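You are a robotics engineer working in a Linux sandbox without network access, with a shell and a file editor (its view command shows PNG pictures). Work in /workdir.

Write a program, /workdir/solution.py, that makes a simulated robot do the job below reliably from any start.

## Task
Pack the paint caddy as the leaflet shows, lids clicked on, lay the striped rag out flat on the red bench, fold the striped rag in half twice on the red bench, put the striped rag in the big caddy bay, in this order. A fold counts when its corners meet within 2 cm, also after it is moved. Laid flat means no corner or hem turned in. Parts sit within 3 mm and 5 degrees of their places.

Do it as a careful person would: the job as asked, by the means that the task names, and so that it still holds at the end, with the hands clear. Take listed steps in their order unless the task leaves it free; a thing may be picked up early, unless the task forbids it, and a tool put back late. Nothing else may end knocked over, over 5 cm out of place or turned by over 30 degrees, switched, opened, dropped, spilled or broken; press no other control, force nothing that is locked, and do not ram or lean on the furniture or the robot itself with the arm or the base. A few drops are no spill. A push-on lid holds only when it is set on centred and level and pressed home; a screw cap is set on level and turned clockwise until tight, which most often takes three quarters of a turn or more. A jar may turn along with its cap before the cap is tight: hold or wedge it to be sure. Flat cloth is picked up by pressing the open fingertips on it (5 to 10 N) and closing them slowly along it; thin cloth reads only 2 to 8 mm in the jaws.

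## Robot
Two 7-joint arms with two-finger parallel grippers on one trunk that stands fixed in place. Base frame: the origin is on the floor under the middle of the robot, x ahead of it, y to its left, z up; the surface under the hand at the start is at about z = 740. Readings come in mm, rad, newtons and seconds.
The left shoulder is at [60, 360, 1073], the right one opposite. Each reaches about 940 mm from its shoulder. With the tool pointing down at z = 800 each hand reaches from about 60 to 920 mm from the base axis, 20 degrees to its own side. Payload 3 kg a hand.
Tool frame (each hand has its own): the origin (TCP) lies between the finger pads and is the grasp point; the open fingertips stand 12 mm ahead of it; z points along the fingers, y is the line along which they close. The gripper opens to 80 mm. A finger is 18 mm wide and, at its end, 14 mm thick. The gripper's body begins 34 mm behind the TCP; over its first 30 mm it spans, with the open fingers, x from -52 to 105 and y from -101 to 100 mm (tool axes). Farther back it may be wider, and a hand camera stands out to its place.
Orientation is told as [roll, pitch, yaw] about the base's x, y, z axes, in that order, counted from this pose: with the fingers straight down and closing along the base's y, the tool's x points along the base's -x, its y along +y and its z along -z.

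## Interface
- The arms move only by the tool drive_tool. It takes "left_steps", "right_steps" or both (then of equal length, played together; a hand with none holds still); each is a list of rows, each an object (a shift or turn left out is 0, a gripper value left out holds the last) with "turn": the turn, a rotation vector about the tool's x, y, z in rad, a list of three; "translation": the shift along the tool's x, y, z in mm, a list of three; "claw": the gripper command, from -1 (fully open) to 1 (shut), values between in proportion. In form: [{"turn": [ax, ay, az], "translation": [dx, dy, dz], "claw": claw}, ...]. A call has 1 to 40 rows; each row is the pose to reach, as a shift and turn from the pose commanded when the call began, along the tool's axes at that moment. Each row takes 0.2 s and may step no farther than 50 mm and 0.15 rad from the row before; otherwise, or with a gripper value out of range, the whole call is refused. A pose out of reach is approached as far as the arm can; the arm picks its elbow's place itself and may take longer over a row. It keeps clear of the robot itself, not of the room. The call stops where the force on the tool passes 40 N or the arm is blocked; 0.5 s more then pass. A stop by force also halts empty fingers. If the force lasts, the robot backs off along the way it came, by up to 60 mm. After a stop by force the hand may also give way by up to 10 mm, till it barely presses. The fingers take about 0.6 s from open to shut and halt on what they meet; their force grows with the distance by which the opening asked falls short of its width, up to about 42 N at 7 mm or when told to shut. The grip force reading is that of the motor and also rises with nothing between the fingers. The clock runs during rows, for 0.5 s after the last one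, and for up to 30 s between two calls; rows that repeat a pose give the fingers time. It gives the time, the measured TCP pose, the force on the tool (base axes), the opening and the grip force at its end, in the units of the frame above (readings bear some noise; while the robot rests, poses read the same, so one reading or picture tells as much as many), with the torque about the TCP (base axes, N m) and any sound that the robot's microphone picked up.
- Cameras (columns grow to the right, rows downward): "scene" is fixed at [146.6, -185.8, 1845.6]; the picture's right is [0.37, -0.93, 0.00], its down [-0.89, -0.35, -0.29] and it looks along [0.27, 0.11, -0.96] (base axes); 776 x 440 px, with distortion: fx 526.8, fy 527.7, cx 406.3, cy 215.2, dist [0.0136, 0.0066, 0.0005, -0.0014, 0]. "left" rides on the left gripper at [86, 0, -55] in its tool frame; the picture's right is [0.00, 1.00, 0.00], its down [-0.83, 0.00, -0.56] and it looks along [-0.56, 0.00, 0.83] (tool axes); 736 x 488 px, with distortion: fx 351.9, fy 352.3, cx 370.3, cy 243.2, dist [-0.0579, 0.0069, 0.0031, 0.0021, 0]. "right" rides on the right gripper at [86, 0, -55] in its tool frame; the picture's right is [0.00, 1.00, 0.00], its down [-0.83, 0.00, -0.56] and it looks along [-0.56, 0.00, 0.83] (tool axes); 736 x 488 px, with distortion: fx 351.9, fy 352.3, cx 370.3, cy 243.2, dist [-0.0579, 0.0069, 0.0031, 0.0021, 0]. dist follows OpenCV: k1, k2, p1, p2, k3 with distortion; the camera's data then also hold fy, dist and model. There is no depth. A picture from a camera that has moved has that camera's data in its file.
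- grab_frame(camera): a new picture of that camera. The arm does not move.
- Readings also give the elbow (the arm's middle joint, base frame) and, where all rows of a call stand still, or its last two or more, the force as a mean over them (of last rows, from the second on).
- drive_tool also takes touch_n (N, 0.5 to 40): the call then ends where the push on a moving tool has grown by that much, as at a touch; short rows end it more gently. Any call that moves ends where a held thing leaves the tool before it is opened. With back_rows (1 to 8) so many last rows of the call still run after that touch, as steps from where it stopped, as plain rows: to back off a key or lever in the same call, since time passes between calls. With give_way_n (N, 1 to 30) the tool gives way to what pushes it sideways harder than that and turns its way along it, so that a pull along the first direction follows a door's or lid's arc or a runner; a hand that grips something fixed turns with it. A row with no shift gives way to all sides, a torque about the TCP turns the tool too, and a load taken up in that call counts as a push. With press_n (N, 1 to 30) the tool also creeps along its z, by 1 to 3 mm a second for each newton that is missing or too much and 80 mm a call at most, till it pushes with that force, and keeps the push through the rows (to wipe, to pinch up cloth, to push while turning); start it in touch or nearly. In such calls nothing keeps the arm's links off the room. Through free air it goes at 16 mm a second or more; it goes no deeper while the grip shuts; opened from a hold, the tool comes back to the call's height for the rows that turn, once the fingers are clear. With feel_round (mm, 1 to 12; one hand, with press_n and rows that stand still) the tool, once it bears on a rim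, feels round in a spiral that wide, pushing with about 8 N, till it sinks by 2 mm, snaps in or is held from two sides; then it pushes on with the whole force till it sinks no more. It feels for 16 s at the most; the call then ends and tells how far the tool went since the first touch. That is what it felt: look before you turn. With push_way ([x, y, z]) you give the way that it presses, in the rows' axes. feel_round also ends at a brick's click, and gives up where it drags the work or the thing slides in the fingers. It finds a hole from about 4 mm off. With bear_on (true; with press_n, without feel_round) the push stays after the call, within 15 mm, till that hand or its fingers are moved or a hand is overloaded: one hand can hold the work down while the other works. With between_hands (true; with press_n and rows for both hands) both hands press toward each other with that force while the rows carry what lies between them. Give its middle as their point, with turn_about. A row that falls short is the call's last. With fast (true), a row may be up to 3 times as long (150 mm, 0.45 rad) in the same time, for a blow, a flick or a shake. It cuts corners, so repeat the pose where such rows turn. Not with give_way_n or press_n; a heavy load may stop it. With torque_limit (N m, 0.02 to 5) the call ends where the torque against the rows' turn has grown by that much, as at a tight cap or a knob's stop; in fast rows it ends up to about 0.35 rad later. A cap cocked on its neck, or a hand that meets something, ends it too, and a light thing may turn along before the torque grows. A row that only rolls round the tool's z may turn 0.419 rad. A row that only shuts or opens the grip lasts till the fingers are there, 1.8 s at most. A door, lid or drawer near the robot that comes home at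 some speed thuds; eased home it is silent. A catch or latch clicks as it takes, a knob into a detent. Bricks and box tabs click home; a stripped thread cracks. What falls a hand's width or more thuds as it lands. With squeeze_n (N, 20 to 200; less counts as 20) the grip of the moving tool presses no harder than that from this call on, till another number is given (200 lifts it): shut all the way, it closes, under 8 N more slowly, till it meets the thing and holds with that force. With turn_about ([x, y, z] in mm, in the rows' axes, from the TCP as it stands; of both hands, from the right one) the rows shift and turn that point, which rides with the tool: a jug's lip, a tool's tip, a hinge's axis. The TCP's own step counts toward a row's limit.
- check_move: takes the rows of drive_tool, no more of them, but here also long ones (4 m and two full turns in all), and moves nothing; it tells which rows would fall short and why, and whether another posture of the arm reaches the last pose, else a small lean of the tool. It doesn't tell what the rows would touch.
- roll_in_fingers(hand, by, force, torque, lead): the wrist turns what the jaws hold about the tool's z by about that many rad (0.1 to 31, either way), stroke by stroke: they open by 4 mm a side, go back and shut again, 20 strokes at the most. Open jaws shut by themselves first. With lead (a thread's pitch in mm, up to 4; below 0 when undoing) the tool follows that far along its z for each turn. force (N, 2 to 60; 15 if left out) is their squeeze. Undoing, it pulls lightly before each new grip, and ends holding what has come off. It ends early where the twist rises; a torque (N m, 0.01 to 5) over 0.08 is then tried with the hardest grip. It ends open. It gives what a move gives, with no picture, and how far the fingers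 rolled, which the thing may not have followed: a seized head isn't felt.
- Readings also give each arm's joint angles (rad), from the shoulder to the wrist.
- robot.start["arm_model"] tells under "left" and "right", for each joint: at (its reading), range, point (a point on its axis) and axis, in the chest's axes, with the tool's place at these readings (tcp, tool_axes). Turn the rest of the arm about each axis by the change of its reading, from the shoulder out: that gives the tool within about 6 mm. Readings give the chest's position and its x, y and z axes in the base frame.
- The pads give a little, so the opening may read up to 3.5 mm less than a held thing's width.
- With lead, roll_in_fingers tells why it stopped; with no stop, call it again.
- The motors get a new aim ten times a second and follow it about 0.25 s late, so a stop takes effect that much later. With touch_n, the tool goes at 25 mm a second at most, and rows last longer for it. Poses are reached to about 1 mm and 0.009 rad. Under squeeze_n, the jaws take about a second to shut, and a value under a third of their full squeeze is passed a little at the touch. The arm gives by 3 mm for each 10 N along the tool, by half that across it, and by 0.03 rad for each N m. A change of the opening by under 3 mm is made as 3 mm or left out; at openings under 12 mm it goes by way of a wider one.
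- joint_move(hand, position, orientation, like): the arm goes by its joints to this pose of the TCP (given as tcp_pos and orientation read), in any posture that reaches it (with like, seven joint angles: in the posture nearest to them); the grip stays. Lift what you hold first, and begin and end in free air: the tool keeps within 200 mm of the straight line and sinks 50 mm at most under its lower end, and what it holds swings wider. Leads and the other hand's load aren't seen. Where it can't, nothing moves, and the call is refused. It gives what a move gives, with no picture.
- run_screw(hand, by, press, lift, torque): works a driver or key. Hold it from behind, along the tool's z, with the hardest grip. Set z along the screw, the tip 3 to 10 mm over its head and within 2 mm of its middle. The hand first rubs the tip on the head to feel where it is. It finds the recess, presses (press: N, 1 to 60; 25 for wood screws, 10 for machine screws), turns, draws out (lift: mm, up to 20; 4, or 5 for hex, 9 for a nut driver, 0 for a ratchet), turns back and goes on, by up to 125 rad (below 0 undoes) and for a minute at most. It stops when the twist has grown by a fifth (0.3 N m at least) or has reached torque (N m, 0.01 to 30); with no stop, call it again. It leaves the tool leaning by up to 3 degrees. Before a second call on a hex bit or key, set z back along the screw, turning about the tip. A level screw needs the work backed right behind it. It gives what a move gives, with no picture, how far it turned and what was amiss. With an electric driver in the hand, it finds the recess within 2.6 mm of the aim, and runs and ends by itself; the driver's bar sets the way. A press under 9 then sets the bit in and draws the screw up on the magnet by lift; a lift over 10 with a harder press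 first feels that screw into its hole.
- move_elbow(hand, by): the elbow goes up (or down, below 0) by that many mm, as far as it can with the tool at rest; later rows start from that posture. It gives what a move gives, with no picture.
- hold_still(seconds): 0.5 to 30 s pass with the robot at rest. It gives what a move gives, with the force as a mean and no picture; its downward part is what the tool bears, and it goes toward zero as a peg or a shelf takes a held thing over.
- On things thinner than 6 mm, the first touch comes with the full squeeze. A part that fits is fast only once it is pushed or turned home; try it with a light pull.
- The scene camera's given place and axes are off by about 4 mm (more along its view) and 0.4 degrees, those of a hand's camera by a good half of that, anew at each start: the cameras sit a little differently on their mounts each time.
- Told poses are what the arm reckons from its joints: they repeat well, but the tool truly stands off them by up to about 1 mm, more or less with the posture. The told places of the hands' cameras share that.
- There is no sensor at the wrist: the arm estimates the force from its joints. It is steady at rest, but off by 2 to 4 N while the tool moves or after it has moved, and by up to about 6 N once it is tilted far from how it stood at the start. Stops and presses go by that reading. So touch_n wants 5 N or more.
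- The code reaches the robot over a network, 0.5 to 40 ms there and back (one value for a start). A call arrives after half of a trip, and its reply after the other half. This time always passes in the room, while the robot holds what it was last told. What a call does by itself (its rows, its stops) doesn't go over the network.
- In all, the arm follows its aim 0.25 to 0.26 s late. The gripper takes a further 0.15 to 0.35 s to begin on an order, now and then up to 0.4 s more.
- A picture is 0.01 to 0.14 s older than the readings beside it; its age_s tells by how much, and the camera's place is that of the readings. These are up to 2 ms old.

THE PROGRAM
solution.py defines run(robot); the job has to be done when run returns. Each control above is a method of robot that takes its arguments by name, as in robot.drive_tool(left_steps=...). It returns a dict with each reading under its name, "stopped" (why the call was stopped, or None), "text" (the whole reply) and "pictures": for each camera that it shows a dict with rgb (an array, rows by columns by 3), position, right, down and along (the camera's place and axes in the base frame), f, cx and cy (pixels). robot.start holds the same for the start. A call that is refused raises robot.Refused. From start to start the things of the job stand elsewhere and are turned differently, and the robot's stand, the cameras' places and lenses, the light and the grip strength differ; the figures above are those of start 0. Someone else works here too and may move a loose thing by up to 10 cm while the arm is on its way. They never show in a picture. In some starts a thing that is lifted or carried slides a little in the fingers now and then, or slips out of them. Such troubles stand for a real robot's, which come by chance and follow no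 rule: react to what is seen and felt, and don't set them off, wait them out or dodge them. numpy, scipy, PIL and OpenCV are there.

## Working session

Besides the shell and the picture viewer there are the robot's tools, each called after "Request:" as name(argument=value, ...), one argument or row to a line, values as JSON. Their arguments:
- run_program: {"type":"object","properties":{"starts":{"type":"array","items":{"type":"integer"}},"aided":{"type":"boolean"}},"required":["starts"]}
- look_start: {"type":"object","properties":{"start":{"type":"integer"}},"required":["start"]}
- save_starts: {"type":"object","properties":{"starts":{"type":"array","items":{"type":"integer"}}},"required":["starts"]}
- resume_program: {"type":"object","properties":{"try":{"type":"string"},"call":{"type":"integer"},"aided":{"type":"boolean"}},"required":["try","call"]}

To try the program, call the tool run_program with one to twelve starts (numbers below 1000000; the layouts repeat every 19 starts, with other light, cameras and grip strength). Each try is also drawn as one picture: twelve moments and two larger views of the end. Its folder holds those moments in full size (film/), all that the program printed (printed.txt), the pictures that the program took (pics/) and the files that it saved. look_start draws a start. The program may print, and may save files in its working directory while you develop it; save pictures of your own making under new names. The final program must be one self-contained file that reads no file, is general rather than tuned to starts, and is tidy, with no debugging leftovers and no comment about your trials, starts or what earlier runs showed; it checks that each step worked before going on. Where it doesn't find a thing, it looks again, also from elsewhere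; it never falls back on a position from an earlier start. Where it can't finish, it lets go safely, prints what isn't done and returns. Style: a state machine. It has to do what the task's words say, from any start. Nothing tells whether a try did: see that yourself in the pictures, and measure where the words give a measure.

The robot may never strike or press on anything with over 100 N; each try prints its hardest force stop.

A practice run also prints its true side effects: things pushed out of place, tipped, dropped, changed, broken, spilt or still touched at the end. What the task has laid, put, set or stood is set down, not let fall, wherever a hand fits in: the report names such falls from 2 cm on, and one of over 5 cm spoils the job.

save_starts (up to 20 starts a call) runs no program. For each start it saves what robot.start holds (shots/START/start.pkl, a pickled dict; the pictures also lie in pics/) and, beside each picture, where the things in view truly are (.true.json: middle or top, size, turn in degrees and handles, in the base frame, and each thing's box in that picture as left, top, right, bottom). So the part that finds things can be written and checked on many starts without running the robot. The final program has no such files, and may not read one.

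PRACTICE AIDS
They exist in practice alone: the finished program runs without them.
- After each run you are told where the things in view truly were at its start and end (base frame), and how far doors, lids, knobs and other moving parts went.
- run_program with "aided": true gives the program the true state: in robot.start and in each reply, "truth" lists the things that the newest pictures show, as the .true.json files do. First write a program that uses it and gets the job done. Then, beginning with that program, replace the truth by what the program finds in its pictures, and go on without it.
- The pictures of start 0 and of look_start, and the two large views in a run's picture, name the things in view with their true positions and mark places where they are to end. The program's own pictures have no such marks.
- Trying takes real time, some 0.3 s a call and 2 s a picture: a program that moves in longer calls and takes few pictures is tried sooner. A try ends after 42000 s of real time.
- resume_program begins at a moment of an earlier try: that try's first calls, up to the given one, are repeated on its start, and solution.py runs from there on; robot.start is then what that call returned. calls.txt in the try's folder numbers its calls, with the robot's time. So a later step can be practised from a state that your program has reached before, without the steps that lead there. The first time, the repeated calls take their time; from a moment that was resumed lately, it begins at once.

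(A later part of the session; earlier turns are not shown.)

```bash
cd /workdir && cat parts/50_rag.py | head -420
```

```text
# ---------------------------------------------------------------- handling the rag
# Work with both hands is planned in a frame that has the left hand on its +y side. A lane is such a frame on
# free bench; a path lists (distance still to go along its x, height of the hands, roll of the hands).

PINCH_Z, CLEAR_Z = BENCH_Z + 19, BENCH_Z + 290
PINCH_FORCE, HEM_OPENING = 8.0, 40.0
TRAIL_PATH = [(550, 1255, 0), (490, 1230, 0), (90, 830, 0), (0, 800, 0)]
SPAN_PATH = [(300, 1020, 0), (280, 990, 0), (80, 800, 0), (0, 765, 0)]
# The cloth keeps a sharp bend, so the hands let a hem go while they still hold it up, rolled in line with it.
HEM_Z, HEM_ROLL = BENCH_Z + 56, 0.6
HEM_EXIT = (-20, HEM_Z + 8, HEM_ROLL)
# Into the bay: (y of the crease in the caddy's frame, height, roll of the hand).
STOW_PATH = [(280, 762, 0.0), (230, 790, -0.25), (175, 815, -0.45), (105, 815, -0.45), (47, 790, -0.25), (-1, 774, -0.3)]
SPREAD_PATH = [(330, BENCH_Z + 305, 0), (285, BENCH_Z + 275, 0), (90, HEM_Z + 20, 0.3), (10, HEM_Z, HEM_ROLL)]
# By the number of folds made: the least and the most that the outline's sides may measure along x and y,
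# and how far it may stay from the corners of its straightened sides.
NEAT_SIZES = np.array([[(420, 283), (446, 306)], [(288, 210), (308, 222.5)], [(138, 205), (166, 232)]])
NEAT_GAPS = (11.0, 9.0, 17.0)
NEAT_MISFIT, MOST_LIFTS = 17.8, 170
# For either fold: the fingers' distance from the sides, the hands' tilts to try, the aim's offset,
# and by how much the crease is lifted on the way, which leaves it round.
FOLD_INSETS, FOLD_TILTS = (32.0, 25.0), ((0.02, 0.04), (0.045, 0.06, 0.08))
FOLD_OFFSETS, FOLD_LIFTS = ((6.0, -3.0), (7.5, 2.0)), ((5.0, 5.0), (18.0, 0.0))
FOLD_OPENING, FOLD_HOLD = 46.0, 36.0
# Grips to try on the last crease: the inner finger's distance from it, the opening, the tilt and the least width
# held; each with its share of the way from the crease's middle to its closed end.
EDGE_GRIP, DEEP_GRIP = (18.0, 32.0, 0.11, 3.0), (42.0, 52.0, 0.06, 0.7)
CREASE_GRIPS = [(EDGE_GRIP, share) for share in (0.0, 0.82, 0.88, 0.79)] + [(DEEP_GRIP, 0.0)] * 2


def first_of(choices):
    return next(filter(None, choices), {})


def pair(gap, lean=0.0):
    """Both hands back to back on a frame's y axis, closing along its x."""
    return {hand: (np.array([0, SIDE[hand] * gap / 2, 0]), attitude(-SIDE[hand] * math.pi / 2, -lean)) for hand in HANDS}


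def alone(hand, roll=0.0):
    """One hand at a frame's origin, closing along its y."""
    return {hand: (np.zeros(3), attitude(0.0, 0.0, roll))}


def shifted(poses, frame, shift):
    """Poses of hands, given in a frame and shifted in it, in the base frame."""
    return {hand: (placed(frame, place + shift), turned(UP * frame[2]) @ axes) for hand, (place, axes) in poses.items()}


def leeway(place):
    """How far a hand may lean to gain reach; the higher it is, the farther."""
    return np.interp(place[2] - BENCH_Z, (28, 38, 55, 190, 310, 400), (0.0, 0.2, 0.3, 0.45, 0.55, 0.95))


def eased(hand, place, axes):
    """Above the bench, a hand leans away from its shoulder, or toward it, if it needs to for its reach."""
    hinge = unit(np.cross(place - SHOULDER[hand], UP))
    for _ in range(round(leeway(place) / 0.025)):
        span = stretch(hand, place, axes)
        lean = np.sign(span - np.clip(span, WRIST_NEAR + 10, WRIST_FAR - 10))
        axes = turned(0.025 * (-1 if wrist_bend(hand, place, axes) < LEAST_BEND - 0.03 else lean) * hinge) @ axes
    return place, axes


def tilted(poses, inward, angle):
    """Poses at an edge of the cloth, rolled so that the outer finger, which has none under it, nears the bench."""
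    return {hand: (place, turned(angle * np.cross(at(inward, 0), UP)) @ axes) for hand, (place, axes) in poses.items()}


def widened(grips, gain):
    return {hand: (place + (0, SIDE[hand] * gain / 2, 0), axes) for hand, (place, axes) in grips.items()}


def along(grips, lane, way, path):
    """The stations of hands that follow a path on a lane, this way along its x."""
    return [shifted({hand: (place, turned([0, way * roll, 0]) @ axes) for hand, (place, axes) in grips.items()},
                    lane, (-way * togo, 0, z)) for togo, z, roll in path]


def fold_path(half, lifts, roll=0.0):
    """Over a crease and down at a slant, so that the flap hangs straight; only the last bit draws it taut."""
    slant = [(togo, BENCH_Z + togo - 10 + lift, share * roll)
             for togo, lift, share in zip((half, 0.62 * half, 56), (*lifts, 0), (0, 0, 0.6))]
    return [(1.5 * half, BENCH_Z + 0.8 * half, 0), *slant, (21, BENCH_Z + 38, roll)]


def last_roll(grips, lane):
    """How far the wrists can roll as the hands end a fold on this lane."""
    for roll in (0.5, 0.4, 0.3, 0.2):
        poses = along(grips, lane, -1, [(-9, BENCH_Z + 46, roll)])[0]
        if all(wrist_bend(hand, *pose) > LEAST_BEND for hand, pose in poses.items()):
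            break
    return roll


class Folder:
    """The states that lay the rag out flat, fold it twice and put it in the big bay."""

    def __init__(self, site):
        self.site, self.arms = site, site.arms
        self.spot = self.outline = self.corners = self.yaw = None
        self.tips, self.smoothed, self.facing, self.shunned = [], False, -1, 0
        self.hangs = self.short_hangs = self.misses = self.spreads = self.slides = self.lifts = 0
        self.folds = self.done = 0

    # -- looking

    def blanked(self, hand, view):
        """A hand's picture without the caddy, the leaflet and the other arm."""
        self.site.hide_caddy(view)
        self.site.hide_leaflet(view)
        place, axes = self.arms.pose(OTHER[hand])
        hull = place + HAND_HULL @ axes.T
        view.hide(hull)
        view.hide(np.vstack([hull[-4:], hull[-4:] - hull[-4:].mean(axis=0) + self.arms.reading[OTHER[hand] + "_elbow"]]))
        return view

    def see(self, hand, spot, distance):
        """The rag's outline near a spot; where part of it is out of sight, the hand looks again from elsewhere."""
        views = []
        for yaw in (0.0, 0.6, -0.6):
            target = at(spot + 0.2 * distance * heading(yaw), BENCH_Z)
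            views.append(self.blanked(hand, self.site.look_at(hand, target, distance, attitude(yaw, 0.5))))
            self.outline = rag_on_bench(self.site, views)
            spot = self.spot = self.outline.middle
            if self.site.busy or not self.outline.cut.any():
                break
        return self.outline

    # -- planning and moving

    def can_pinch(self, poses):
        points = self.site.obstacles()
        return all(in_reach(hand, place, axes, 4) and clearance(place, axes, 46, points) > 2
                   for hand, (place, axes) in poses.items())

    def pinch_pose(self, hand, spot, yaw, leans=(0.0, 0.15, -0.15, 0.3, -0.3, -0.45)):
        """A hand and its pose for a pinch at a spot, with the first of these leans that will do; else nothing.

        Leans that leave the wrist straight come last, as the arm then presses unsteadily.
        """
        choices = sorted(({hand: (at(spot, PINCH_Z), attitude(yaw, -lean))} for lean in leans),
                         key=lambda poses: wrist_bend(hand, *poses[hand]) < 0.13)
        return first_of(filter(self.can_pinch, choices))

    def fold_poses(self, frame, length):
        """Poses for both hands near the ends of an edge that lies on a frame's y axis and faces its x, or None."""
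        poses = {}
        for hand in HANDS:
            spot = placed(frame, (FOLD_OPENING / 2 - FOLD_HOLD, SIDE[hand] * (length / 2 - FOLD_INSETS[self.folds])))
            leans = (0.27, 0.35, 0.15, 0.05) if hand == "right" else (0.2, 0.3) if self.folds else (0.2, 0.1, 0.0)
            poses.update(self.pinch_pose(hand, spot, frame[2] - SIDE[hand] * math.pi / 2, leans))
        return poses if len(poses) == 2 else None

    def lane(self, footprint, stations, later, yaws, spots=None):
        """The cost of the best frame, if any, where a footprint lies free and the hands reach; and that frame.

        Room for the stations of later work, the first of the yaws and a place in line with the bay are preferred.
        """
        site = self.site
        spots = Grid(site.bench, 640, 10.0).xy.reshape(-1, 2) if spots is None else spots
        spots = np.pad(spots[site.room(spots) > 0], ((0, 0), (0, 1)))
        best, least = None, np.inf
        for yaw in yaws:
            turn = np.array([0, 0, yaw])
            covered = spots[:, None, :2] + placed(turn, footprint)
            margins = [site.room(covered).min(axis=1) - 2]
            musts = margins[:]
            for hand, (place, axes) in [pose for poses in stations + later for pose in shifted(poses, turn, 0).items()]:
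                span = stretch(hand, spots + place, axes)
                room = site.above_furniture(spots[:, None] + place + HAND_HULL @ axes.T).min(axis=1)
                reach = np.minimum(WRIST_FAR - 4 - span, span - WRIST_NEAR - 15) + 145 * leeway(place)
                bend = 30 + 150 * (wrist_bend(hand, spots + place, axes) - LEAST_BEND)
                musts.append(np.minimum(reach, room - 2))
                margins.append(np.minimum(musts[-1], bend))
            cost = np.exp(-np.maximum(margins + 2 * margins[:1], -200) / 20).sum(axis=0) + 0.6 * abs(yaw - yaws[0])
            cost += abs(within(site.caddy, covered.mean(axis=1))[:, 0]) / 500 + 3 * np.less(margins, 0).sum(axis=0)
            cost[np.min(musts[:1 + sum(map(len, stations))], axis=0) < 0] = np.inf
            if cost.min(initial=np.inf) < least:
                best, least = np.array([*spots[cost.argmin(), :2], yaw]), cost.min()
        return least, best

    def follow(self, stations, **options):
        return self.arms.travel({hand: [eased(hand, *poses[hand]) for poses in stations]
                                 for hand in stations[0]}, **options)

    def closing_in(self, frame, gap, lean):
        """Stations high over a frame that take the hands from side by side to close together on its y axis."""
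        return [shifted(pair(gap + share * (320 - gap), lean), subframe(frame, 0, 0, -share * frame[2]), (0, 0, CLEAR_Z))
                for share in (1.0, 0.75, 0.5, 0.25, 0.0)]

    def approach(self, poses, opening):
        routes = {hand: self.site.way(hand, place + 90 * UP, axes) for hand, (place, axes) in poses.items()}
        self.arms.travel(routes, opening=opening)

    def close_in(self, frame, gap, lean, opening):
        stations = self.closing_in(frame, gap, lean)
        self.arms.travel({hand: self.site.way(hand, *pose) for hand, pose in stations[0].items()}, opening=opening)
        self.follow(stations[1:])

    def press_on(self, poses, opening, force):
        self.follow([shifted(poses, np.zeros(3), 22 * UP)], opening=opening)
        self.follow([poses], touch_n=10)
        self.arms.jaws(list(poses), [opening] * 3, press_n=force)

    def pinch(self, poses, opening, anchor=(0, 0), check=True):
        """Press the open fingertips on the cloth and close them; a finger on the anchor's side stays where it is."""
        arms = self.arms
        self.press_on(poses, opening, PINCH_FORCE)
        gaps = [opening] * 3 + [*np.linspace(opening, 13, int(opening / 6)), 0, 0, 0, 0]
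        lagging = [opening, *gaps[:-4], 6, 6, 6]
        self.site.busy += list(poses)
        arms.play({hand: [(arms.aim[hand][0] + at(anchor, 0) * (opening - lag) / 2, axes, gap)
                          for gap, lag in zip(gaps if any(anchor) else gaps[:-2], lagging)]
                   for hand, (_, axes) in poses.items()}, press_n=PINCH_FORCE)
        if check:
            self.check_hold()

    def holds(self, hand):
        return 0.7 < self.arms.width(hand) < 25

    def check_hold(self):
        for hand in self.site.busy:
            if not self.holds(hand):
                raise Setback(f"the rag is not in the {hand} hand")

    def grips(self, frame):
        """The poses of the hands that hold the rag, in a frame and without their height."""
        return {hand: (at(within(frame, place), 0), turned(-UP * frame[2]) @ axes)
                for hand, (place, axes) in self.arms.aim.items() if hand in self.site.busy}

    def drape(self, frame, ways, path, size, yaws, rise, later=lambda way: [], span=None):
        """Lift the rag off a frame, turn with it to a free lane, and lay it down along that; gives the lane.

        The lane also suits the stations of later work. With a span, the hands draw the held edge taut first.
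        """
        arms, hands = self.arms, self.site.busy
        grips, self.lifts = self.grips(frame), self.lifts + 1
        slack = span - norm(grips["left"][0] - grips["right"][0]) if span else 0.0
        plans = []
        for rank, way in enumerate(ways):
            footprint = border(size[0] / 2, size[1] / 2, 9) + (way * (20 - size[0] / 2), 0)
            stations = along(widened(grips, slack), np.zeros(3), way, path + ([HEM_EXIT] if span else []))
            cost, lane = self.lane(footprint, stations, later(way), yaws)
            plans.append((cost + 12 * rank, way, lane, footprint))
        _, way, lane, footprint = min(plans, key=lambda plan: plan[0])
        if lane is None:
            raise Setback("there is no room for the rag on the bench")
        self.spot = placed(lane, footprint.mean(axis=0))
        start = along(grips, lane, way, path)[0]
        before, after = (angles(hands[0], *poses[hands[0]])[0][0] for poses in (arms.aim, start))
        change = subframe(lane, -way * path[0][0], 0) - frame
        change[2] = after - before + wrap(change[2] - after + before)
        self.follow([shifted(grips, frame + share * change, (0, 0, rise + share * (path[0][1] - rise)))
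                     for share in np.arange(6) / 6] + [start], speed=180)
        self.check_hold()
        if span:
            grips = widened(grips, self.pull_taut(slack))
        self.follow(along(grips, lane, way, path[1:]), speed=140)
        self.check_hold()
        return lane

    def pull_taut(self, slack):
        """Draw the hands apart till the edge between them is straight; tells by how much."""
        arms = self.arms
        before = arms.aim["left"][0] - arms.aim["right"][0]

        def spread(by, **options):
            return self.follow([{hand: (place + SIDE[hand] * unit(before) * by / 2, axes)
                                 for hand, (place, axes) in arms.aim.items()}], **options)

        spread(-8)
        if not spread(max(slack, 0) + 42, speed=10, touch_n=5):
            raise Setback("the rag's edge does not come taut")
        spread(-6)
        return max(norm(arms.aim["left"][0] - arms.aim["right"][0]) - norm(before), 0.0)

    def let_go(self, opening=40, exits=((0, 0, 90),), keep=()):
        arms, hands = self.arms, [hand for hand in self.site.busy if hand not in keep]
        self.site.busy = list(keep)
        arms.jaws(hands, [opening])
        self.follow([{hand: (arms.aim[hand][0] + step, arms.aim[hand][1]) for hand in hands} for step in exits], speed=90)

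    def set_aside(self):
        """Put the rag down on free bench from the one hand that holds it."""
        place = self.arms.aim[self.site.busy[0]][0]
        height = max(place[2], BENCH_Z + 240)
        path = [(60, height, 0), (0, BENCH_Z + 45, 0)]
        self.drape(at(place, 0), [-1], path, (260, 400), (0.0, -0.5, 0.5), height)
        self.let_go(JAW)

    # -- seeing how far the work has come

    def read_rag(self):
        """See how the rag lies, and go on from there."""
        site = self.site
        site.clutter, self.arms.tolerance = np.zeros((0, 3)), 15.0
        if self.spot is None:
            if self.hangs and self.part_in_bay() is not None:
                return State.CHECK_BAY
            views = [self.blanked(hand, view) for hand, view in zip(HANDS, site.overview(self.hangs + 1))]
            self.spot = rag_on_bench(site, views).middle
        self.see("left", self.spot, (470, 340, 290)[self.folds])
        site.retreat()
        neat = self.is_neat()
        if self.folds == 0 and self.has_size() and not self.smoothed:
            return State.SMOOTH_RAG
        if self.folds == 2 and self.outline.area < 0.35 * RAG_LONG * RAG_SHORT and not self.smoothed:
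            return State.UNCURL_RAG
        if neat:
            self.done = self.folds + 1
            return (State.FOLD_ONCE, State.FOLD_TWICE, State.STOW_RAG)[self.folds]
        return self.begin_anew()

    def begin_anew(self):
        """Spread the rag by a long edge if one lies open; else hang it, if it is folded near a loose corner."""
        if self.lifts > MOST_LIFTS:
            return State.GIVE_UP
        self.tips = sorted(self.outline.tips(), key=lambda tip: norm(tip - self.corners[3]))[:1] if self.folds else []
        self.short_hangs, self.done, self.folds = 2 * (self.folds == 2), 0, 0
        return State.SPREAD_RAG if self.spreads < 4 and self.take_edge() else State.HANG_RAG

    def is_neat(self, loft=1):
        """Whether the outline is the oblong that the folds made so far should give."""
        outline = self.outline
        corners = self.corners = outline.corners(self.yaw if self.folds else None)
        return (self.has_size() and outline.gaps(corners).max() < NEAT_GAPS[self.folds]
                and outline.area > 0.97 * side_lengths(corners).mean(axis=1).prod()
                and (self.folds > 0 or outline.bluntness(corners).max() < 24)
                and (self.folds < 2 or self.misfit(loft) < NEAT_MISFIT + max(self.lifts - 0.7 * MOST_LIFTS, 0) / 6))

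    def has_size(self):
        sides, (least, most) = side_lengths(self.corners), NEAT_SIZES[self.folds]
        return (least < sides.min(axis=1)).all() and (sides.max(axis=1) < most).all()

    def misfit(self, loft):
        """About how far apart the corners of the twice folded rag lie; its crease has loft till it is pressed.

        The stripes tell where the top layer ends; a layer that ends short makes the other half of its sheet stand out.
        """
        corners = self.corners
        (_, length), (crease, width) = side_lengths(corners) - loft * np.array([(4, 4), (6, 1)])
        short, aside, slope = self.outline.top_corner(at(corners[3], between(corners[0], corners[3])[2]))
        along = max(short - 1 - 2 * loft, 8 * (1 - short), 1.5 * abs(length - 146))
        across = max(aside, 1.5 * abs(width - 215), 2 * abs(crease - 217.5), 1.3 * self.outline.gaps(corners)[3])
        return math.hypot(along, across) + max(250 * (-slope - 0.02), 100 * (slope - 0.05), 0)

    def part_in_bay(self):
        """Look into the big bay; gives the middle of what lies in it of the rag, if anything does."""
        site = self.site
        view = site.find_caddy_from_above()
        try:
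            self.outline = rag_in_bay(site, view)
        except Setback:
            return None
        cells = self.outline.grid.xy
        inside = self.outline.mask & (abs(within(site.caddy, cells) - BAY_MIDDLE) < BAY_HALF).all(axis=-1)
        depth = ndimage.distance_transform_edt(inside) * self.outline.grid.cell
        return cells[depth > 0.9 * depth.max()].mean(axis=0) if depth.max() > 20 else None

    # -- laying it flat

    def take_edge(self):
        """Pinch both ends of a long edge that lies open; false if there is none in reach."""
        for right, left, way in sorted(self.outline.hems(), key=lambda hem: self.spreads and hem[2] == self.shunned)[:2]:
            yaw, poses = between(right, left)[2], {}
            for hand, tip in (("left", left), ("right", right)):
                spot, square = tip + 20 * self.outline.inward(tip), yaw - SIDE[hand] * math.pi / 2
                poses.update(first_of(self.pinch_pose(hand, spot, square + spin) for spin in (0.0, -0.3, 0.3, -0.6)))
            if len(poses) == 2:
                self.spreads, self.facing, inward = self.spreads + 1, way, -way * heading(yaw)
                self.approach(poses, 44)
                self.pinch(tilted(poses, inward, 0.02), 44, 0.4 * inward)
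                return True
        return False

    def tip_grip(self, tips, depth):
        """A hand and its pose for pinching the rag this far from one of its tips, and the way that tip points."""
        for hand in HANDS:
            for tip in tips:
                outward = bearing(-self.outline.inward(tip))
                place = at(tip - depth * heading(outward), PINCH_Z)
                choices = itertools.product((0.2, LEAST_BEND), (0.0, -0.15, 0.15, -0.3, 0.3), (-1, -3, 1, 3, -2, 2))
                for bend, lean, spin in choices:
                    poses = {hand: (place, attitude(outward + spin * math.pi / 4, lean))}
                    if wrist_bend(hand, *poses[hand]) > bend and self.can_pinch(poses):
                        return hand, poses, outward
        raise Setback("the rag is out of reach")

    def hang_rag(self):
        """Lift the rag and trail it onto the bench: what hangs lowest, and lies last, is a corner.

        A tip is taken with a narrow pinch, and with a wide one after a miss. Where layers cling together,
        so that the rag hangs short, a narrow pinch well inside takes the top one alone.
        """
        site, arms = self.site, self.arms
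        self.hangs, self.spreads = self.hangs + 1, 0
        depth, opening = (85, 40) if self.short_hangs % 3 == 2 else (55, 60) if self.misses % 2 else (19, 40)
        hand, poses, outward = self.tip_grip([*self.tips, *np.roll(self.outline.tips(), -(self.hangs // 3), axis=0)], depth)
        place, axes = poses[hand]
        site.go(hand, place + 100 * UP, axes, opening=opening)
        self.misses += 1
        self.pinch(poses, opening)
        self.misses = 0
        if hand == "right":
            self.set_aside()
            return State.READ_RAG
        facing = np.clip(wrap(bearing(axes[:, 1]) - outward + 0.8) - 0.8, -2.6, 0.9)
        frame = at(place, bearing(axes[:, 1]) - facing)
        tail = {h: (np.array([-450, 0, PINCH_Z]), attitude(-math.pi / 2 * (h == "left"))) for h in HANDS}
        lane = self.drape(frame, [1], TRAIL_PATH, (500, 200), np.radians([90, 75, 105, 60, 120]), BENCH_Z + 170,
                          lambda way: [tail])
        outline = self.see("right", placed(lane, (-370, 0)), 380)
        self.tips = outline.points[[within(lane, outline.points)[:, 0].argmin()]]
        if norm(self.tips[0] - lane[:2]) > 375:
            self.short_hangs = 0
            return State.SPAN_RAG
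        self.short_hangs += 1
```

```bash
cd /workdir && sed -n 420,721p parts/50_rag.py && cat parts/90_main.py
```

```text
        self.short_hangs += 1
        arms.move(hand, at(arms.aim[hand][0], BENCH_Z + 40))
        self.let_go(JAW)
        return State.HANG_RAG

    def span_rag(self):
        """Hold the rag by two opposite corners and lay it down: the other two then point away from the hands."""
        arms, outline, tip = self.arms, self.outline, self.tips[0]
        axis = unit(arms.aim["left"][0][:2] - tip)
        stripes = outline.stripes(tip + 50 * axis, 70)
        way = math.copysign(1, wrap(bearing(stripes) - bearing(axis), math.pi))
        inward = outline.inward(tip)
        poses = self.pinch_pose("right", tip + 20 * inward, bearing(inward) + way * 0.7)
        if not poses:
            arms.move("left", at(arms.aim["left"][0], BENCH_Z + 40))
            self.let_go(JAW)
            return State.HANG_RAG
        self.approach(poses, 40)
        self.pinch(poses, 40)
        frame = between(arms.aim["right"][0], arms.aim["left"][0])
        ends = [shifted(pair(410), np.array([-way * 110, -side * 75, side * way * 0.58]), UP * PINCH_Z) for side in (1, -1)]
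        self.drape(frame, [way], SPAN_PATH, (250, 540), np.radians([0, 12, -12, 24, -24, -36]), BENCH_Z + 200,
                   lambda _: ends)
        self.let_go(60)
        return State.READ_RAG

    def spread_rag(self):
        """Held by the two corners of a long edge, the rag hangs open and can be laid out.

        It is turned over, so that the pinched hem, and a corner that has curled under, come to lie on top.
        Where the bench leaves no room for that, the opposite edge is taken the next time.
        """
        def folding(way):
            middle = np.array([way * (20 - RAG_SHORT / 2), 0, 0])
            return (along(pair(240, 0.1), middle - UP * math.pi / 2, -1, [(200, PINCH_Z, 0)])
                    + along(pair(175, 0.27), middle, -1, [(-155, HEM_Z, 0.4)]))

        frame = between(self.arms.aim["right"][0], self.arms.aim["left"][0])
        lane = self.drape(frame, [-self.facing, self.facing], SPREAD_PATH, (RAG_SHORT + 10, RAG_LONG + 90),
                          np.radians([0, 6, -6, 14, 22, 30]), BENCH_Z + 220, folding, RAG_LONG - 34)
        outward, poses = unit(lane[:2] - self.spot), {}
        if self.facing * outward @ heading(lane[2]) > 0:
            self.shunned = self.facing
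        for hand in HANDS:
            spot = self.arms.aim[hand][0][:2] - 21 * outward - 12 * SIDE[hand] * heading(lane[2] + math.pi / 2)
            poses.update(self.pinch_pose(hand, spot, lane[2] - SIDE[hand] * math.pi / 2))
        self.smoothed, self.slides = False, 0
        self.let_hem_go(outward)
        if len(poses) == 2:
            self.iron_hem(shifted(poses, np.zeros(3), at(-34 * outward, 0)), at(outward, 0))
        self.site.retreat()
        return State.READ_RAG

    def let_hem_go(self, way):
        """Open the fingers and draw them from under the hem in this direction, so that it sinks."""
        poses = {hand: self.arms.aim[hand] for hand in self.site.busy}
        self.site.busy = []
        self.arms.jaws(list(poses), [HEM_OPENING])
        self.follow([shifted(tilted(poses, -way, roll), np.zeros(3), at(onward * way, rise))
                     for onward, rise, roll in ((30, 8, 0.0), (36, 60, -0.3))], speed=70)

    def smooth_rag(self):
        """Stroke outward over each corner with the shut fingertips just above the cloth, and press it down."""
        arms, self.smoothed = self.arms, True
        for corner, outward in zip(self.corners, pointing(self.corners)):
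            choices = (self.pinch_pose(hand, corner - 16 * outward, yaw) for hand in HANDS for yaw in (0.0, -0.8, 0.8))
            for hand, (place, axes) in first_of(choices).items():
                place = place + UP * (BENCH_Z + 7.5 - lowest_of_hand(place, axes, 0))
                start = place - at(75 * outward, 0)
                self.site.go(hand, start + 45 * UP, axes, opening=0)
                arms.travel({hand: [(start, axes), (place, axes)]}, speed=90)
                arms.move(hand, place - 7 * UP, touch_n=6)
                arms.move(hand, place + 45 * UP)
        return State.READ_RAG

    # -- folding it and putting it away

    def find_again(self, frame, guess, reach):
        """Where the hands' cameras now show the end of the rag that lay on a frame's y axis."""
        views, pattern = [self.site.look(hand) for hand in HANDS], self.outline.pattern(frame, 60)
        for reach, step, cell in ((reach, 2.0, 3.0), (5, 0.4, 1.0)):
            guess, score = match_pattern(views, pattern, BENCH_Z + 3, guess, reach,
                                         guess[2] + np.radians(step * np.arange(-4, 5)), cell)
        if score < 0.35:
            raise Setback("the rag is not where it had been seen")
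        return guess

    def halving_lane(self, target, grips):
        """How far the rag is best drawn along in the first fold, for the sake of both folds; gives its trailing end."""
        middle = np.array([RAG_LONG / 4, 0, math.pi / 2])
        stations = (along(grips, np.zeros(3), -1, [(5, BENCH_Z + 40, 0.5)])
                    + along(pair(165, 0.27), middle, -1, [(130, PINCH_Z, 0), (-150, HEM_Z, 0.4)]))
        _, lane = self.lane(placed(middle, border(RAG_SHORT / 2, RAG_LONG / 4, 9)), [], stations, target[2:],
                            placed(target, patch(0, 380, 0, 0, 39, 1)))
        return target if lane is None else lane

    def left_behind(self, source):
        """Whether a layer still lies where the loose corners of the lifted edge were."""
        spots = placed(at(self.corners[2], source[2]), [[at(xy, BENCH_Z + 2) for xy in patch(-18, -8, -70, -15, 4, 10)]])
        return (tint(self.site.look("left").colours_at(spots), 1) < 0.55 * tint(BENCH_COLOUR, 1)).mean() > 0.3

    def take_layers(self, poses, source):
        """Pinch an edge and raise it a little; where a layer slips or bunches, try again with more tilt."""
        inward = -heading(source[2])
        for tilt in FOLD_TILTS[self.folds]:
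            self.pinch(tilted(poses, inward, tilt), FOLD_OPENING, inward, check=False)
            grips, low = self.grips(subframe(source, 3 - FOLD_HOLD, 0)), dict(self.arms.aim)
            self.follow([shifted(low, np.zeros(3), at(20 * inward, 40))], speed=90)
            bunched = self.arms.width("left") > 8 and tilt < FOLD_TILTS[self.folds][-1]
            if all(map(self.holds, HANDS)) and not (self.folds and (bunched or self.left_behind(source))):
                return grips
            self.follow([shifted(low, np.zeros(3), 5 * UP)], speed=90)
            self.site.busy = []
        raise Setback("the rag's edge is not in both hands")

    def fold_over(self):
        """Take an end of the rag by its corners and lay it on the opposite end."""
        corners, folds = self.corners, self.folds
        source, target = between(corners[1], corners[2]), between(corners[0], corners[3])
        poses = self.fold_poses(source, norm(corners[2] - corners[1]))
        if poses is None:
            return State.DRAW_RAG if self.slides < 2 else self.begin_anew()
        gap, half = norm(poses["left"][0] - poses["right"][0]), norm((source - target)[:2]) / 2
        self.close_in(source, gap, 0.25, FOLD_OPENING)
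        grips, path = self.take_layers(poses, source), fold_path(half, FOLD_LIFTS[folds])
        lane = target if folds else self.halving_lane(target, grips)
        self.follow(along(grips, target, -1, path[:1]) + along(grips, lane, -1, path[:3]), speed=120)
        self.check_hold()
        lane = self.find_again(target, lane, 45)
        aside = folds * (norm(corners[3] - corners[0]) - norm(corners[2] - corners[1])) / 2
        goal = subframe(lane, FOLD_OFFSETS[folds][0], FOLD_OFFSETS[folds][1] + aside)
        self.follow(along(grips, goal, -1, fold_path(half, FOLD_LIFTS[folds], last_roll(grips, goal))[3:]), speed=90)
        self.check_hold()
        self.let_hem_go(-heading(lane[2]))
        self.folds, self.lifts, self.yaw = folds + 1, self.lifts + 1, lane[2] if folds else handy(lane[2] + math.pi / 2)
        room = self.site.beside_caddy(placed(lane, patch(half, half, -RAG_SHORT / 2, RAG_SHORT / 2, 1, 5))).min()
        onward = 0.0 if folds else max(102 - room, 0.0)
        poses = along(widened(grips, 2 * (FOLD_INSETS[folds] - 19)), lane, -1, [(84, PINCH_Z + 3 * self.folds, 0)])[0]
        self.iron_hem(poses, at(-heading(lane[2]), 0), onward)
        self.spot, self.smoothed, self.slides = placed(lane, (half / 2 - onward, 0)), False, 0
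        self.follow(self.closing_in(subframe(lane, 130, 0), gap, 0.25)[::-1])
        self.site.retreat()
        return State.READ_RAG

    def iron_hem(self, poses, outward, onward=0.0):
        """Smooth both corners of a hem that has just been laid down, and draw them on.

        The fingertips press on the cloth and spread: the inner one stays and holds it, the outer one strokes it.
        """
        arms = self.arms
        self.follow([shifted(poses, np.zeros(3), 55 * UP)], opening=12)
        for hand, (place, axes) in poses.items():
            poses.update(tilted({hand: (place, axes)}, outward, 0.012 - axes[2, 1] * np.sign(axes[:, 1] @ outward)))
        self.press_on(poses, 12, 6)
        gaps = [12, 12, *np.linspace(12, JAW, 10), JAW, JAW]
        arms.play({hand: [(arms.aim[hand][0] + outward * (lag - 12) / 2, axes, gap) for gap, lag in zip(gaps, [12, *gaps])]
                   for hand, (_, axes) in poses.items()}, press_n=6)
        if onward:
            self.follow([shifted(arms.aim, np.zeros(3), onward * outward)], speed=60, press_n=5)
        self.follow([shifted(arms.aim, np.zeros(3), 75 * UP)], speed=120)

    def dab(self, hand, place):
        """Press the shut fingertips on the cloth below a place, and rise again."""
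        arms = self.arms
        arms.move(hand, place + 45 * UP, opening=0)
        arms.move(hand, place, speed=60)
        arms.jaws([hand], [0] * 3, press_n=5)
        arms.move(hand, place + 60 * UP, speed=90)

    def uncurl_rag(self):
        """The top corner stays curled from the fold; a slight ridge, raised beside it and pressed flat, turns it down."""
        arms, self.smoothed = self.arms, True
        hem = between(self.corners[0], self.corners[3])
        corner, inward = subframe(at(self.corners[3], hem[2]), 0, -16), at(heading(hem[2]), 0)
        poses = self.pinch_pose("left", placed(corner, (34, 0)), hem[2] - math.pi / 2, (0.1, 0.0, 0.2, -0.1, 0.3))
        if poses:
            self.approach(poses, 36)
            self.press_on(shifted(poses, np.zeros(3), 3 * UP), 36, 6)
            place, axes = arms.aim["left"]
            gaps = [36] * 3 + [*np.linspace(36, 22, 4), 22, 22, 22]
            arms.play({"left": [(place + inward * (36 - lag) / 2, poses["left"][1], gap)
                                for gap, lag in zip(gaps, [36, *gaps])]}, press_n=6)
            arms.move("left", arms.aim["left"][0] + 50 * UP, speed=60)
            self.dab("left", poses["left"][0] + 2 * UP)
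        return State.READ_RAG

    def slide(self, hand, ground, start, goal):
        """Press the spread fingertips on the rag and slide it from one frame to another."""
        arms = self.arms
        place, axes = shifted(alone(hand), start, UP * (ground + 18))[hand]
        self.site.go(hand, place + 45 * UP, axes, opening=JAW)
        self.slides += 1
        arms.move(hand, place, touch_n=10)
        arms.jaws([hand], [JAW] * 3, press_n=7)
        low = arms.aim[hand][0][2]
        self.follow([shifted(alone(hand), start + share * (goal - start), UP * low) for share in (0.5, 1.0)],
                    speed=60, spin=0.5, press_n=7)
        arms.move(hand, arms.aim[hand][0] + 70 * UP, speed=90)

    def draw_rag(self):
        """Draw the rag by the end that stays down in the next fold, so that the hands can get at the other."""
        target = between(self.corners[0], self.corners[3])
        distance = np.clip(self.site.room(self.corners[[0, 3]]).min() - 2, 10, 35)
        self.slide("left", BENCH_Z, subframe(target, 40, 0), subframe(target, 40 - distance, 0))
        return State.READ_RAG

    def turn_rag(self):
        """Slide the folded rag round till its crease faces the big bay."""
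        goal = subframe(self.site.caddy, 0, STOW_PATH[0][0] + 99, -math.pi / 2)
        self.slide("left", BENCH_Z, subframe(between(*self.corners[1:3]), -RAG_SHORT / 4 - 3, 0), goal)
        self.spot, self.yaw = goal[:2], goal[2]
        return State.READ_RAG

    def take_crease(self, frame, length):
        """Pinch the crease on a frame's x axis and raise it; tells where, and how far it reaches beyond the fingers.

        In the middle, a flat crease may slip under the outer finger; near its closed end it is rounder.
        """
        arms, inward = self.arms, heading(frame[2] + math.pi / 2)
        for (hold, opening, tilt, least), share in CREASE_GRIPS:
            poses = shifted(alone("right"), frame, (-share * length / 2, hold - opening / 2, PINCH_Z + 3))
            self.approach(poses, opening)
            self.pinch(tilted(poses, inward, tilt), opening, inward, check=False)
            low = arms.aim["right"][0]
            with contextlib.suppress(Setback):
                arms.move("right", at(low, STOW_PATH[0][1] + 4), speed=60)
                if arms.width("right") > least:
                    return -share * length / 2, hold / 2
                arms.move("right", low + 3 * UP, speed=60)
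            self.let_go(20, [30 * UP])
        raise Setback("the rag's crease is not in the hand")

    def stow_rag(self):
        """Draw the folded rag by its crease over the caddy's side, so that its layers never hang free."""
        site, arms = self.site, self.arms
        frame = subframe(between(self.corners[1], self.corners[2]), 0, 0, math.pi / 2)
        if abs(wrap(frame[2] - site.caddy[2])) > 0.15 or abs(within(site.caddy, frame[:2])[0]) > 25:
            return State.TURN_RAG if self.slides < 4 else self.begin_anew()
        site.find_caddy_from_above()
        aside, beyond = self.take_crease(frame, norm(self.corners[2] - self.corners[1]))
        start = within(site.caddy, arms.aim["right"][0])[1] - beyond
        self.follow([shifted(alone("right", roll), site.caddy, (aside * np.interp(y, (47, 230), (0.75, 1)), y + beyond, z))
                     for y, z, roll in STOW_PATH if y < start - 20], speed=70)
        self.check_hold()
        onward, laid = at(heading(site.caddy[2] - math.pi / 2), 0), arms.aim["right"][0]
        arms.move("right", laid + 4 * onward - 9 * UP, touch_n=8)
        self.slides = 0
        self.let_go(20, [3 * onward + 15 * UP, 10 * onward + 50 * UP])
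        self.dab("right", at(laid - beyond * onward, CADDY_FLOOR + 21))
        return State.CHECK_BAY

    def centre_rag(self):
        """Slide the folded rag off the bay's walls."""
        caddy, corners = self.site.caddy, self.corners
        start = between(corners[1:3].mean(axis=0), corners[[0, 3]].mean(axis=0))
        self.slide("right", CADDY_FLOOR, subframe(start, 0, 8), subframe(caddy, BAY_MIDDLE[0], BAY_MIDDLE[1] + 8))
        return State.CHECK_BAY

    def check_bay(self):
        """The rag has to lie within the bay, folded as it was; else it is taken out to be done again."""
        site = self.site
        middle, self.yaw = self.part_in_bay(), site.caddy[2] - math.pi / 2
        if middle is None:
            raise Setback("the rag is not in the big bay")
        if self.folds == 2:
            neat = self.is_neat(loft=0)
            room = (BAY_HALF - abs(within(site.caddy, self.outline.points) - BAY_MIDDLE)).min()
            if -85 < room < 4 and self.slides < 2:
                return State.CENTRE_RAG
            if neat and room > -6:
                self.done = 4
                return State.DONE
            if self.lifts > MOST_LIFTS:
                self.done = 2
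                return State.GIVE_UP
        self.done = self.folds = 0
        spot = BAY_MIDDLE + np.clip(within(site.caddy, middle) - BAY_MIDDLE, (-90, 0), (90, 40))
        poses = shifted(alone("right"), site.caddy, at(spot, CADDY_FLOOR + 22))
        self.approach(poses, 60)
        self.pinch(poses, 60)
        self.arms.move("right", self.arms.aim["right"][0] + 300 * UP, speed=120)
        self.set_aside()
        return State.READ_RAG

    def recover(self):
        """After a setback: put the rag down if it is still held, rise clear and look for it anew."""
        site, arms = self.site, self.arms
        keep = [hand for hand in site.busy if self.holds(hand) and arms.place(hand)[2] > BENCH_Z + 70][:1]
        free, site.busy = [hand for hand in site.busy if hand not in keep], keep
        if free:
            arms.jaws(free, [HEM_OPENING])
        site.retreat()
        for hand in keep:
            try:
                site.go(OTHER[hand], *PARKING[OTHER[hand]])
                self.set_aside()
            except Setback:
                arms.move(hand, at(arms.aim[hand][0], BENCH_Z + 45), touch_n=6)
                self.let_go()
            site.retreat()
        self.spot = None
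        return State.READ_RAG


# ---------------------------------------------------------------- the job

RAG_STEPS = ("laid out flat", "folded once", "folded twice", "in the big bay")
MOST_SETBACKS, MOST_STEPS = 100, 1500


def run_states(robot, steps, state):
    """Go from state to state till one is reached that is not among these steps."""
    setbacks = 0
    for _ in range(MOST_STEPS):
        if state not in steps:
            return state
        try:
            state = steps[state]()
        except (Setback, robot.Refused) as trouble:
            print(f"Setback in {state.name}: {trouble}")
            setbacks += 1
            state = State.RECOVER if setbacks < MOST_SETBACKS else State.GIVE_UP
    return State.GIVE_UP


def give_up(robot, packer, folder):
    """Put down what is held, take the hands away and tell what is left undone."""
    for step in (packer.let_go, folder.recover):
        try:
            step()
        except (Setback, robot.Refused) as trouble:
            print(f"Setback while letting go: {trouble}")
    undone = [f"the {title(name)} is not in its place" for name in PARTS if name not in packer.site.packed]
    undone += [f"the rag is not {step}" for step in RAG_STEPS[folder.done:]]
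    print("Not done: " + "; ".join(undone) + ".")


def run(robot):
    site = Workplace(robot)
    packer, folder = Packer(site), Folder(site)
    packing = {State.SURVEY: packer.survey, State.CHOOSE: packer.choose, State.SEARCH: packer.search,
               State.NUDGE: packer.nudge, State.PICK: packer.pick, State.SET_DOWN: packer.set_down,
               State.SEAT_POT: packer.seat_pot, State.FIT_LID: packer.fit_lid, State.LAY_BRUSH: packer.lay_brush,
               State.TRIM_BRUSH: packer.trim_brush, State.CHECK_CADDY: packer.check_caddy,
               State.RECOVER: packer.recover}
    folding = {State.READ_RAG: folder.read_rag, State.HANG_RAG: folder.hang_rag, State.SPAN_RAG: folder.span_rag,
               State.SPREAD_RAG: folder.spread_rag, State.SMOOTH_RAG: folder.smooth_rag, State.DRAW_RAG: folder.draw_rag,
               State.FOLD_ONCE: folder.fold_over, State.FOLD_TWICE: folder.fold_over,
               State.UNCURL_RAG: folder.uncurl_rag, State.TURN_RAG: folder.turn_rag, State.STOW_RAG: folder.stow_rag,
               State.CENTRE_RAG: folder.centre_rag, State.CHECK_BAY: folder.check_bay, State.RECOVER: folder.recover}
    state = run_states(robot, packing, State.SURVEY)
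    state = run_states(robot, folding, state)
    if state is State.DONE:
        print("Done: the caddy is packed, and the rag lies folded in its big bay.")
    else:
        give_up(robot, packer, folder)
```

```bash
cd /workdir && cat parts/10_motion.py
```

```text
import contextlib
import enum
import itertools
import math

import cv2
import numpy as np
from scipy import ndimage
from scipy.optimize import least_squares
from scipy.spatial.transform import Rotation

HANDS = ("left", "right")
OTHER = {"left": "right", "right": "left"}
SIDE = {"left": 1.0, "right": -1.0}
UP = np.array([0.0, 0.0, 1.0])
FINGERS_DOWN = np.diag([-1.0, 1.0, -1.0])
TIP = 12.0
JAW = 80.0
SHOULDER = {hand: np.array([60.0, 360.0 * SIDE[hand], 1073.0]) for hand in HANDS}
WRIST_NEAR, WRIST_FAR, LEAST_BEND = 235.0, 700.0, -0.5
HAND_HULL = np.array([(x, side * y, z) for x, y, z in (
    (0, 36, TIP), (0, 56, -15), (-52, 101, -34), (0, 101, -34), (40, 101, -34), (108, 30, -34), (-85, 30, -100),
    (85, 30, -100), (-85, 85, -100), (0, 85, -100), (85, 85, -100), (-85, 85, -150), (85, 85, -150), (-85, 85, -200),
    (85, 85, -200), (-85, 85, -250), (85, 85, -250)) for side in (-1, 1)])


class Setback(Exception):
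    """A step did not work as it should."""


def attitude(yaw=0.0, pitch=0.0, roll=0.0):
    """Tool axes (as columns) for an orientation in the robot's convention."""
    return Rotation.from_euler("xyz", [roll, pitch, yaw]).as_matrix() @ FINGERS_DOWN


def turned(vector):
    return Rotation.from_rotvec(vector).as_matrix()


def turn_between(a, b):
    """Rotation vector, in the axes of a, that takes the axes a to the axes b."""
    return Rotation.from_matrix(a.T @ b).as_rotvec()


def wrap(angle, period=2 * math.pi):
    return (angle + period / 2) % period - period / 2


def heading(angle):
    return np.array([math.cos(angle), math.sin(angle)])


def bearing(vector):
    return math.atan2(vector[1], vector[0])


def norm(vector):
    return float(np.linalg.norm(vector))


def unit(vector):
    return np.asarray(vector, float) / max(norm(vector), 1e-9)


def at(xy, z):
    return np.array([xy[0], xy[1], z], float)


def wrist_from_shoulder(hand, place, axes):
    """How far the wrist lies from the shoulder along the tool and across it, with the tool at this pose."""
    arm = np.asarray(place, float) - 207 * axes[:, 2] - SHOULDER[hand]
    along = arm @ axes[:, 2]
    return along, np.sqrt(np.maximum((arm * arm).sum(axis=-1) - along ** 2, 0)) - 88


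def stretch(hand, place, axes=FINGERS_DOWN):
    return np.hypot(*wrist_from_shoulder(hand, place, axes))


def wrist_bend(hand, place, axes):
    """About what the arm's sixth joint reads with the tool at this pose."""
    along, across = wrist_from_shoulder(hand, place, axes)
    span = np.maximum(np.hypot(along, across), 1)
    return np.arctan2(across, along) - np.arccos(np.minimum((47620 + span ** 2) / (785.6 * span), 1)) - 0.212


def angles(hand, place, axes):
    """Yaw, pitch and roll of a pose, the yaw wound as the wrist can take it, and the wrist's twist."""
    roll, pitch, yaw = Rotation.from_matrix(axes @ FINGERS_DOWN).as_euler("xyz")
    outward = bearing(place - 207 * axes[:, 2] - SHOULDER[hand])
    twist = wrap(SIDE[hand] * (yaw - outward) + 0.785)
    return np.array([outward + SIDE[hand] * (twist - 0.785), pitch, roll]), twist


def in_reach(hand, place, axes, spare=0.0):
    return (WRIST_NEAR <= stretch(hand, place, axes) <= WRIST_FAR - spare
            and abs(angles(hand, place, axes)[1]) < 2.7)


def clearance(place, axes, opening, points):
    """How far the hand at this pose stays from points that stand on the bench."""
    x, y, z = ((points - place) @ axes).T
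    y, half = abs(y), opening / 2
    parts = [(-10, 10, half, half + 16, TIP), (-11, 11, half, half + 28, -15),
             (-52, 40, -1e3, 101, -34), (40, 108, -1e3, 30, -34), (-85, 85, -1e3, 85, -100)]
    return min(np.max([x0 - x, x - x1, y0 - y, y - y1, 2 * (z - front)], axis=0).min()
               for x0, x1, y0, y1, front in parts)


def lowest_of_hand(place, axes, opening):
    corners = [(x, y * side, z) for side in (-1, 1) for x, y, z in (
        (-9, opening / 2 + 14, TIP), (9, opening / 2 + 14, TIP), (-52, 101, -34), (40, 101, -34), (105, 30, -34))]
    return float((place + np.array(corners) @ axes.T)[:, 2].min())


class Arms:
    """Moves the hands through poses given in the base frame."""

    def __init__(self, robot):
        self.robot = robot
        self.reading = robot.start
        self.aim = {hand: self.pose(hand) for hand in HANDS}
        self.heard = ""
        self.stuck = set()
        self.tolerance = 6.0

    def pose(self, hand):
        roll, pitch, yaw = self.reading[hand + "_orientation"]
        return np.array(self.reading[hand + "_tcp_pos"], float), attitude(yaw, pitch, roll)

    def place(self, hand):
        return self.pose(hand)[0]

    def width(self, hand):
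        return float(self.reading[hand + "_gripper_width"])

    def force(self, hand):
        return np.array(self.reading[hand + "_contact_force"], float)

    def is_cramped(self, hand):
        joints = self.reading[hand + "_joint angles"]
        return hand in self.stuck or abs(joints[2]) > 1.0 or abs(joints[4]) > 1.4 or joints[5] < 0.1

    def _steps(self, hand, poses):
        origin, axes = self.aim[hand]
        steps = []
        for place, facing, opening in poses:
            step = {"translation": (axes.T @ (place - origin)).tolist(), "turn": turn_between(axes, facing).tolist()}
            if opening is not None:
                step["claw"] = float(np.clip(1 - 2 * opening / JAW, -1, 1))
            steps.append(step)
        return steps

    def allows(self, hand, route):
        steps = self._steps(hand, [(place, axes, None) for place, axes in route])
        return "short" not in self.robot.check_move(**{hand + "_steps": steps})["text"]

    def play(self, rows, **options):
        """Play rows of (place, axes, opening or None) for each hand; true if a wanted touch ended them."""
        for first in range(0, len(next(iter(rows.values()))), 40):
            part = {hand: poses[first:first + 40] for hand, poses in rows.items()}
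            steps = {hand + "_steps": self._steps(hand, poses) for hand, poses in part.items()}
            self.reading = self.robot.drive_tool(**steps, **options)
            stopped, text = self.reading["stopped"], self.reading["text"]
            self.heard += "".join(line for line in text.splitlines() if line.startswith("heard"))
            missed = 0.0
            for hand, poses in part.items():
                (place, facing, _), (here, axes) = poses[-1], self.pose(hand)
                off = max(norm(here - place), 125 * norm(turn_between(axes, facing)))
                self.aim[hand] = (here, axes) if stopped or off > 5 or "press_n" in options else (place, facing)
                missed = max(missed, off)
            if stopped and "touch_n" in options and "the force on the tool" in stopped:
                return True
            if stopped:
                raise Setback(f"the move was stopped ({stopped})")
            if "out of reach" in text and missed > self.tolerance:
                self.stuck |= {hand for hand in part if f"{hand} hand out of reach" in text}
                raise Setback("a hand fell short of its aim")
        return False

    def unwind(self, hand, place, axes):
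        """Go to a pose in free air by the joints, ending with the elbow up."""
        (yaw, pitch, roll), twist = angles(hand, place, axes)
        like = [-SIDE[hand] * bearing(place - SHOULDER[hand]), -0.1, 0.0, 2.2, 0.0, 1.0 + pitch, twist - 0.785]
        self.reading = self.robot.joint_move(hand=hand, position=place.tolist(), like=[float(q) for q in like],
                                             orientation=[float(roll), float(pitch), float(wrap(yaw))])
        self.aim[hand] = self.pose(hand)
        self.stuck.discard(hand)

    def route(self, hand, place, axes, height):
        """Poses that lead up to a height, across, round the shoulder if need be, and down to a pose."""
        start, facing = self.aim[hand]
        first, last = at(start, max(start[2], height)), at(place, max(place[2], height))
        before, after = angles(hand, first, facing)[0], angles(hand, last, axes)[0]
        route = [(first, facing)]
        for share in np.arange(1, 6) / 6:
            via, turn = first + share * (last - first), attitude(*(before + share * (after - before)))
            while stretch(hand, via, turn) < WRIST_NEAR + 10:
                via = via + 5 * unit(at(via - SHOULDER[hand], 0))
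            route.append((via, turn))
        return route + [(last, axes), (np.asarray(place, float), axes)]

    def travel(self, routes, speed=240.0, spin=0.7, opening=None, **options):
        """Take hands along routes of (place, axes) together, easing in and out."""
        legs = {}
        for hand, route in routes.items():
            poses = [self.aim[hand]] + [(np.asarray(p, float), a) for p, a in route]
            times = [max(norm(b[0] - a[0]) / speed, norm(turn_between(a[1], b[1])) / spin, 1e-6)
                     for a, b in zip(poses, poses[1:])]
            legs[hand] = poses, np.concatenate([[0.0], np.cumsum(times)])
        needed = max(times[-1] for _, times in legs.values()) / 0.2
        count = 1
        while True:
            index = np.arange(count)
            pace = np.minimum(1.0, (np.minimum(index, index[::-1]) + 1) * 0.4)
            if pace.sum() >= needed:
                break
            count += 1
        rows = {}
        for hand, (poses, times) in legs.items():
            rows[hand] = []
            gap = opening.get(hand) if isinstance(opening, dict) else opening
            for t in np.cumsum(pace) / pace.sum() * times[-1]:
                k = int(np.clip(np.searchsorted(times, t) - 1, 0, len(poses) - 2))
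                share = (t - times[k]) / (times[k + 1] - times[k])
                (p, a), (q, b) = poses[k], poses[k + 1]
                rows[hand].append((p + share * (q - p), a @ turned(share * turn_between(a, b)), gap))
        return self.play(rows, **options)

    def move(self, hand, place, axes=None, **options):
        return self.travel({hand: [(place, self.aim[hand][1] if axes is None else axes)]}, **options)

    def jaws(self, hands, openings, **options):
        """Step the fingers through these openings with the hands at rest."""
        return self.play({hand: [(*self.aim[hand], gap) for gap in openings] for hand in hands}, **options)
```

```bash
cd /workdir && cp parts/50_rag.py dev/50_rag_063.py.txt && cp parts/90_main.py dev/90_main_063.py.txt && cat dev/ed.py && grep -n "lifts\|MOST_LIFTS" parts/*.py dev/e6.py dev/x7.py dev/v062.py dev/v063.py; df -h /workdir /tmp; du -sh runs data pics shots view
```

```text
class Ed:
    def __init__(s,f): s.f='/workdir/'+f; s.s=open(s.f).read()
    def rep(s,a,b):
        assert s.s.count(a)==1,(s.s.count(a),a)
        s.s=s.s.replace(a,b); return s
    def cut(s,a,b,new):
        i=s.s.index(a); j=s.s.index(b,i) if b else len(s.s); s.s=s.s[:i]+new+s.s[j:]; return s
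    def save(s): open(s.f,'w').write(s.s)
parts/50_rag.py:21:NEAT_MISFIT, MOST_LIFTS = 17.8, 170
parts/50_rag.py:82:def fold_path(half, lifts, roll=0.0):
parts/50_rag.py:85:             for togo, lift, share in zip((half, 0.62 * half, 56), (*lifts, 0), (0, 0, 0.6))]
parts/50_rag.py:105:        self.hangs = self.short_hangs = self.misses = self.spreads = self.slides = self.lifts = 0
parts/50_rag.py:240:        grips, self.lifts = self.grips(frame), self.lifts + 1
parts/50_rag.py:319:        if self.lifts > MOST_LIFTS:
parts/50_rag.py:332:                and (self.folds < 2 or self.misfit(loft) < NEAT_MISFIT + max(self.lifts - 0.7 * MOST_LIFTS, 0) / 6))
parts/50_rag.py:554:        self.folds, self.lifts, self.yaw = folds + 1, self.lifts + 1, lane[2] if folds else handy(lane[2] + math.pi / 2)
parts/50_rag.py:692:            if self.lifts > MOST_LIFTS:
dev/e6.py:19:    print('QUAD', self.folds, r, side_lengths(self.corners).round().tolist(), o.gaps(self.corners).round().tolist(), round(o.area / side_lengths(self.corners).mean(axis=1).prod(), 3), o.bluntness(self.corners).round().tolist(), round(self.misfit(loft), 1) if self.folds == 2 and self.has_size() else '', 'lifts', self.lifts)
Filesystem      Size  Used Avail Use% Mounted on
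/dev/vda        252G   40G   42G  50% /
/dev/vda        252G   40G   42G  50% /
14G	runs
12G	data
4.0K	pics
86M	shots
36M	view
```

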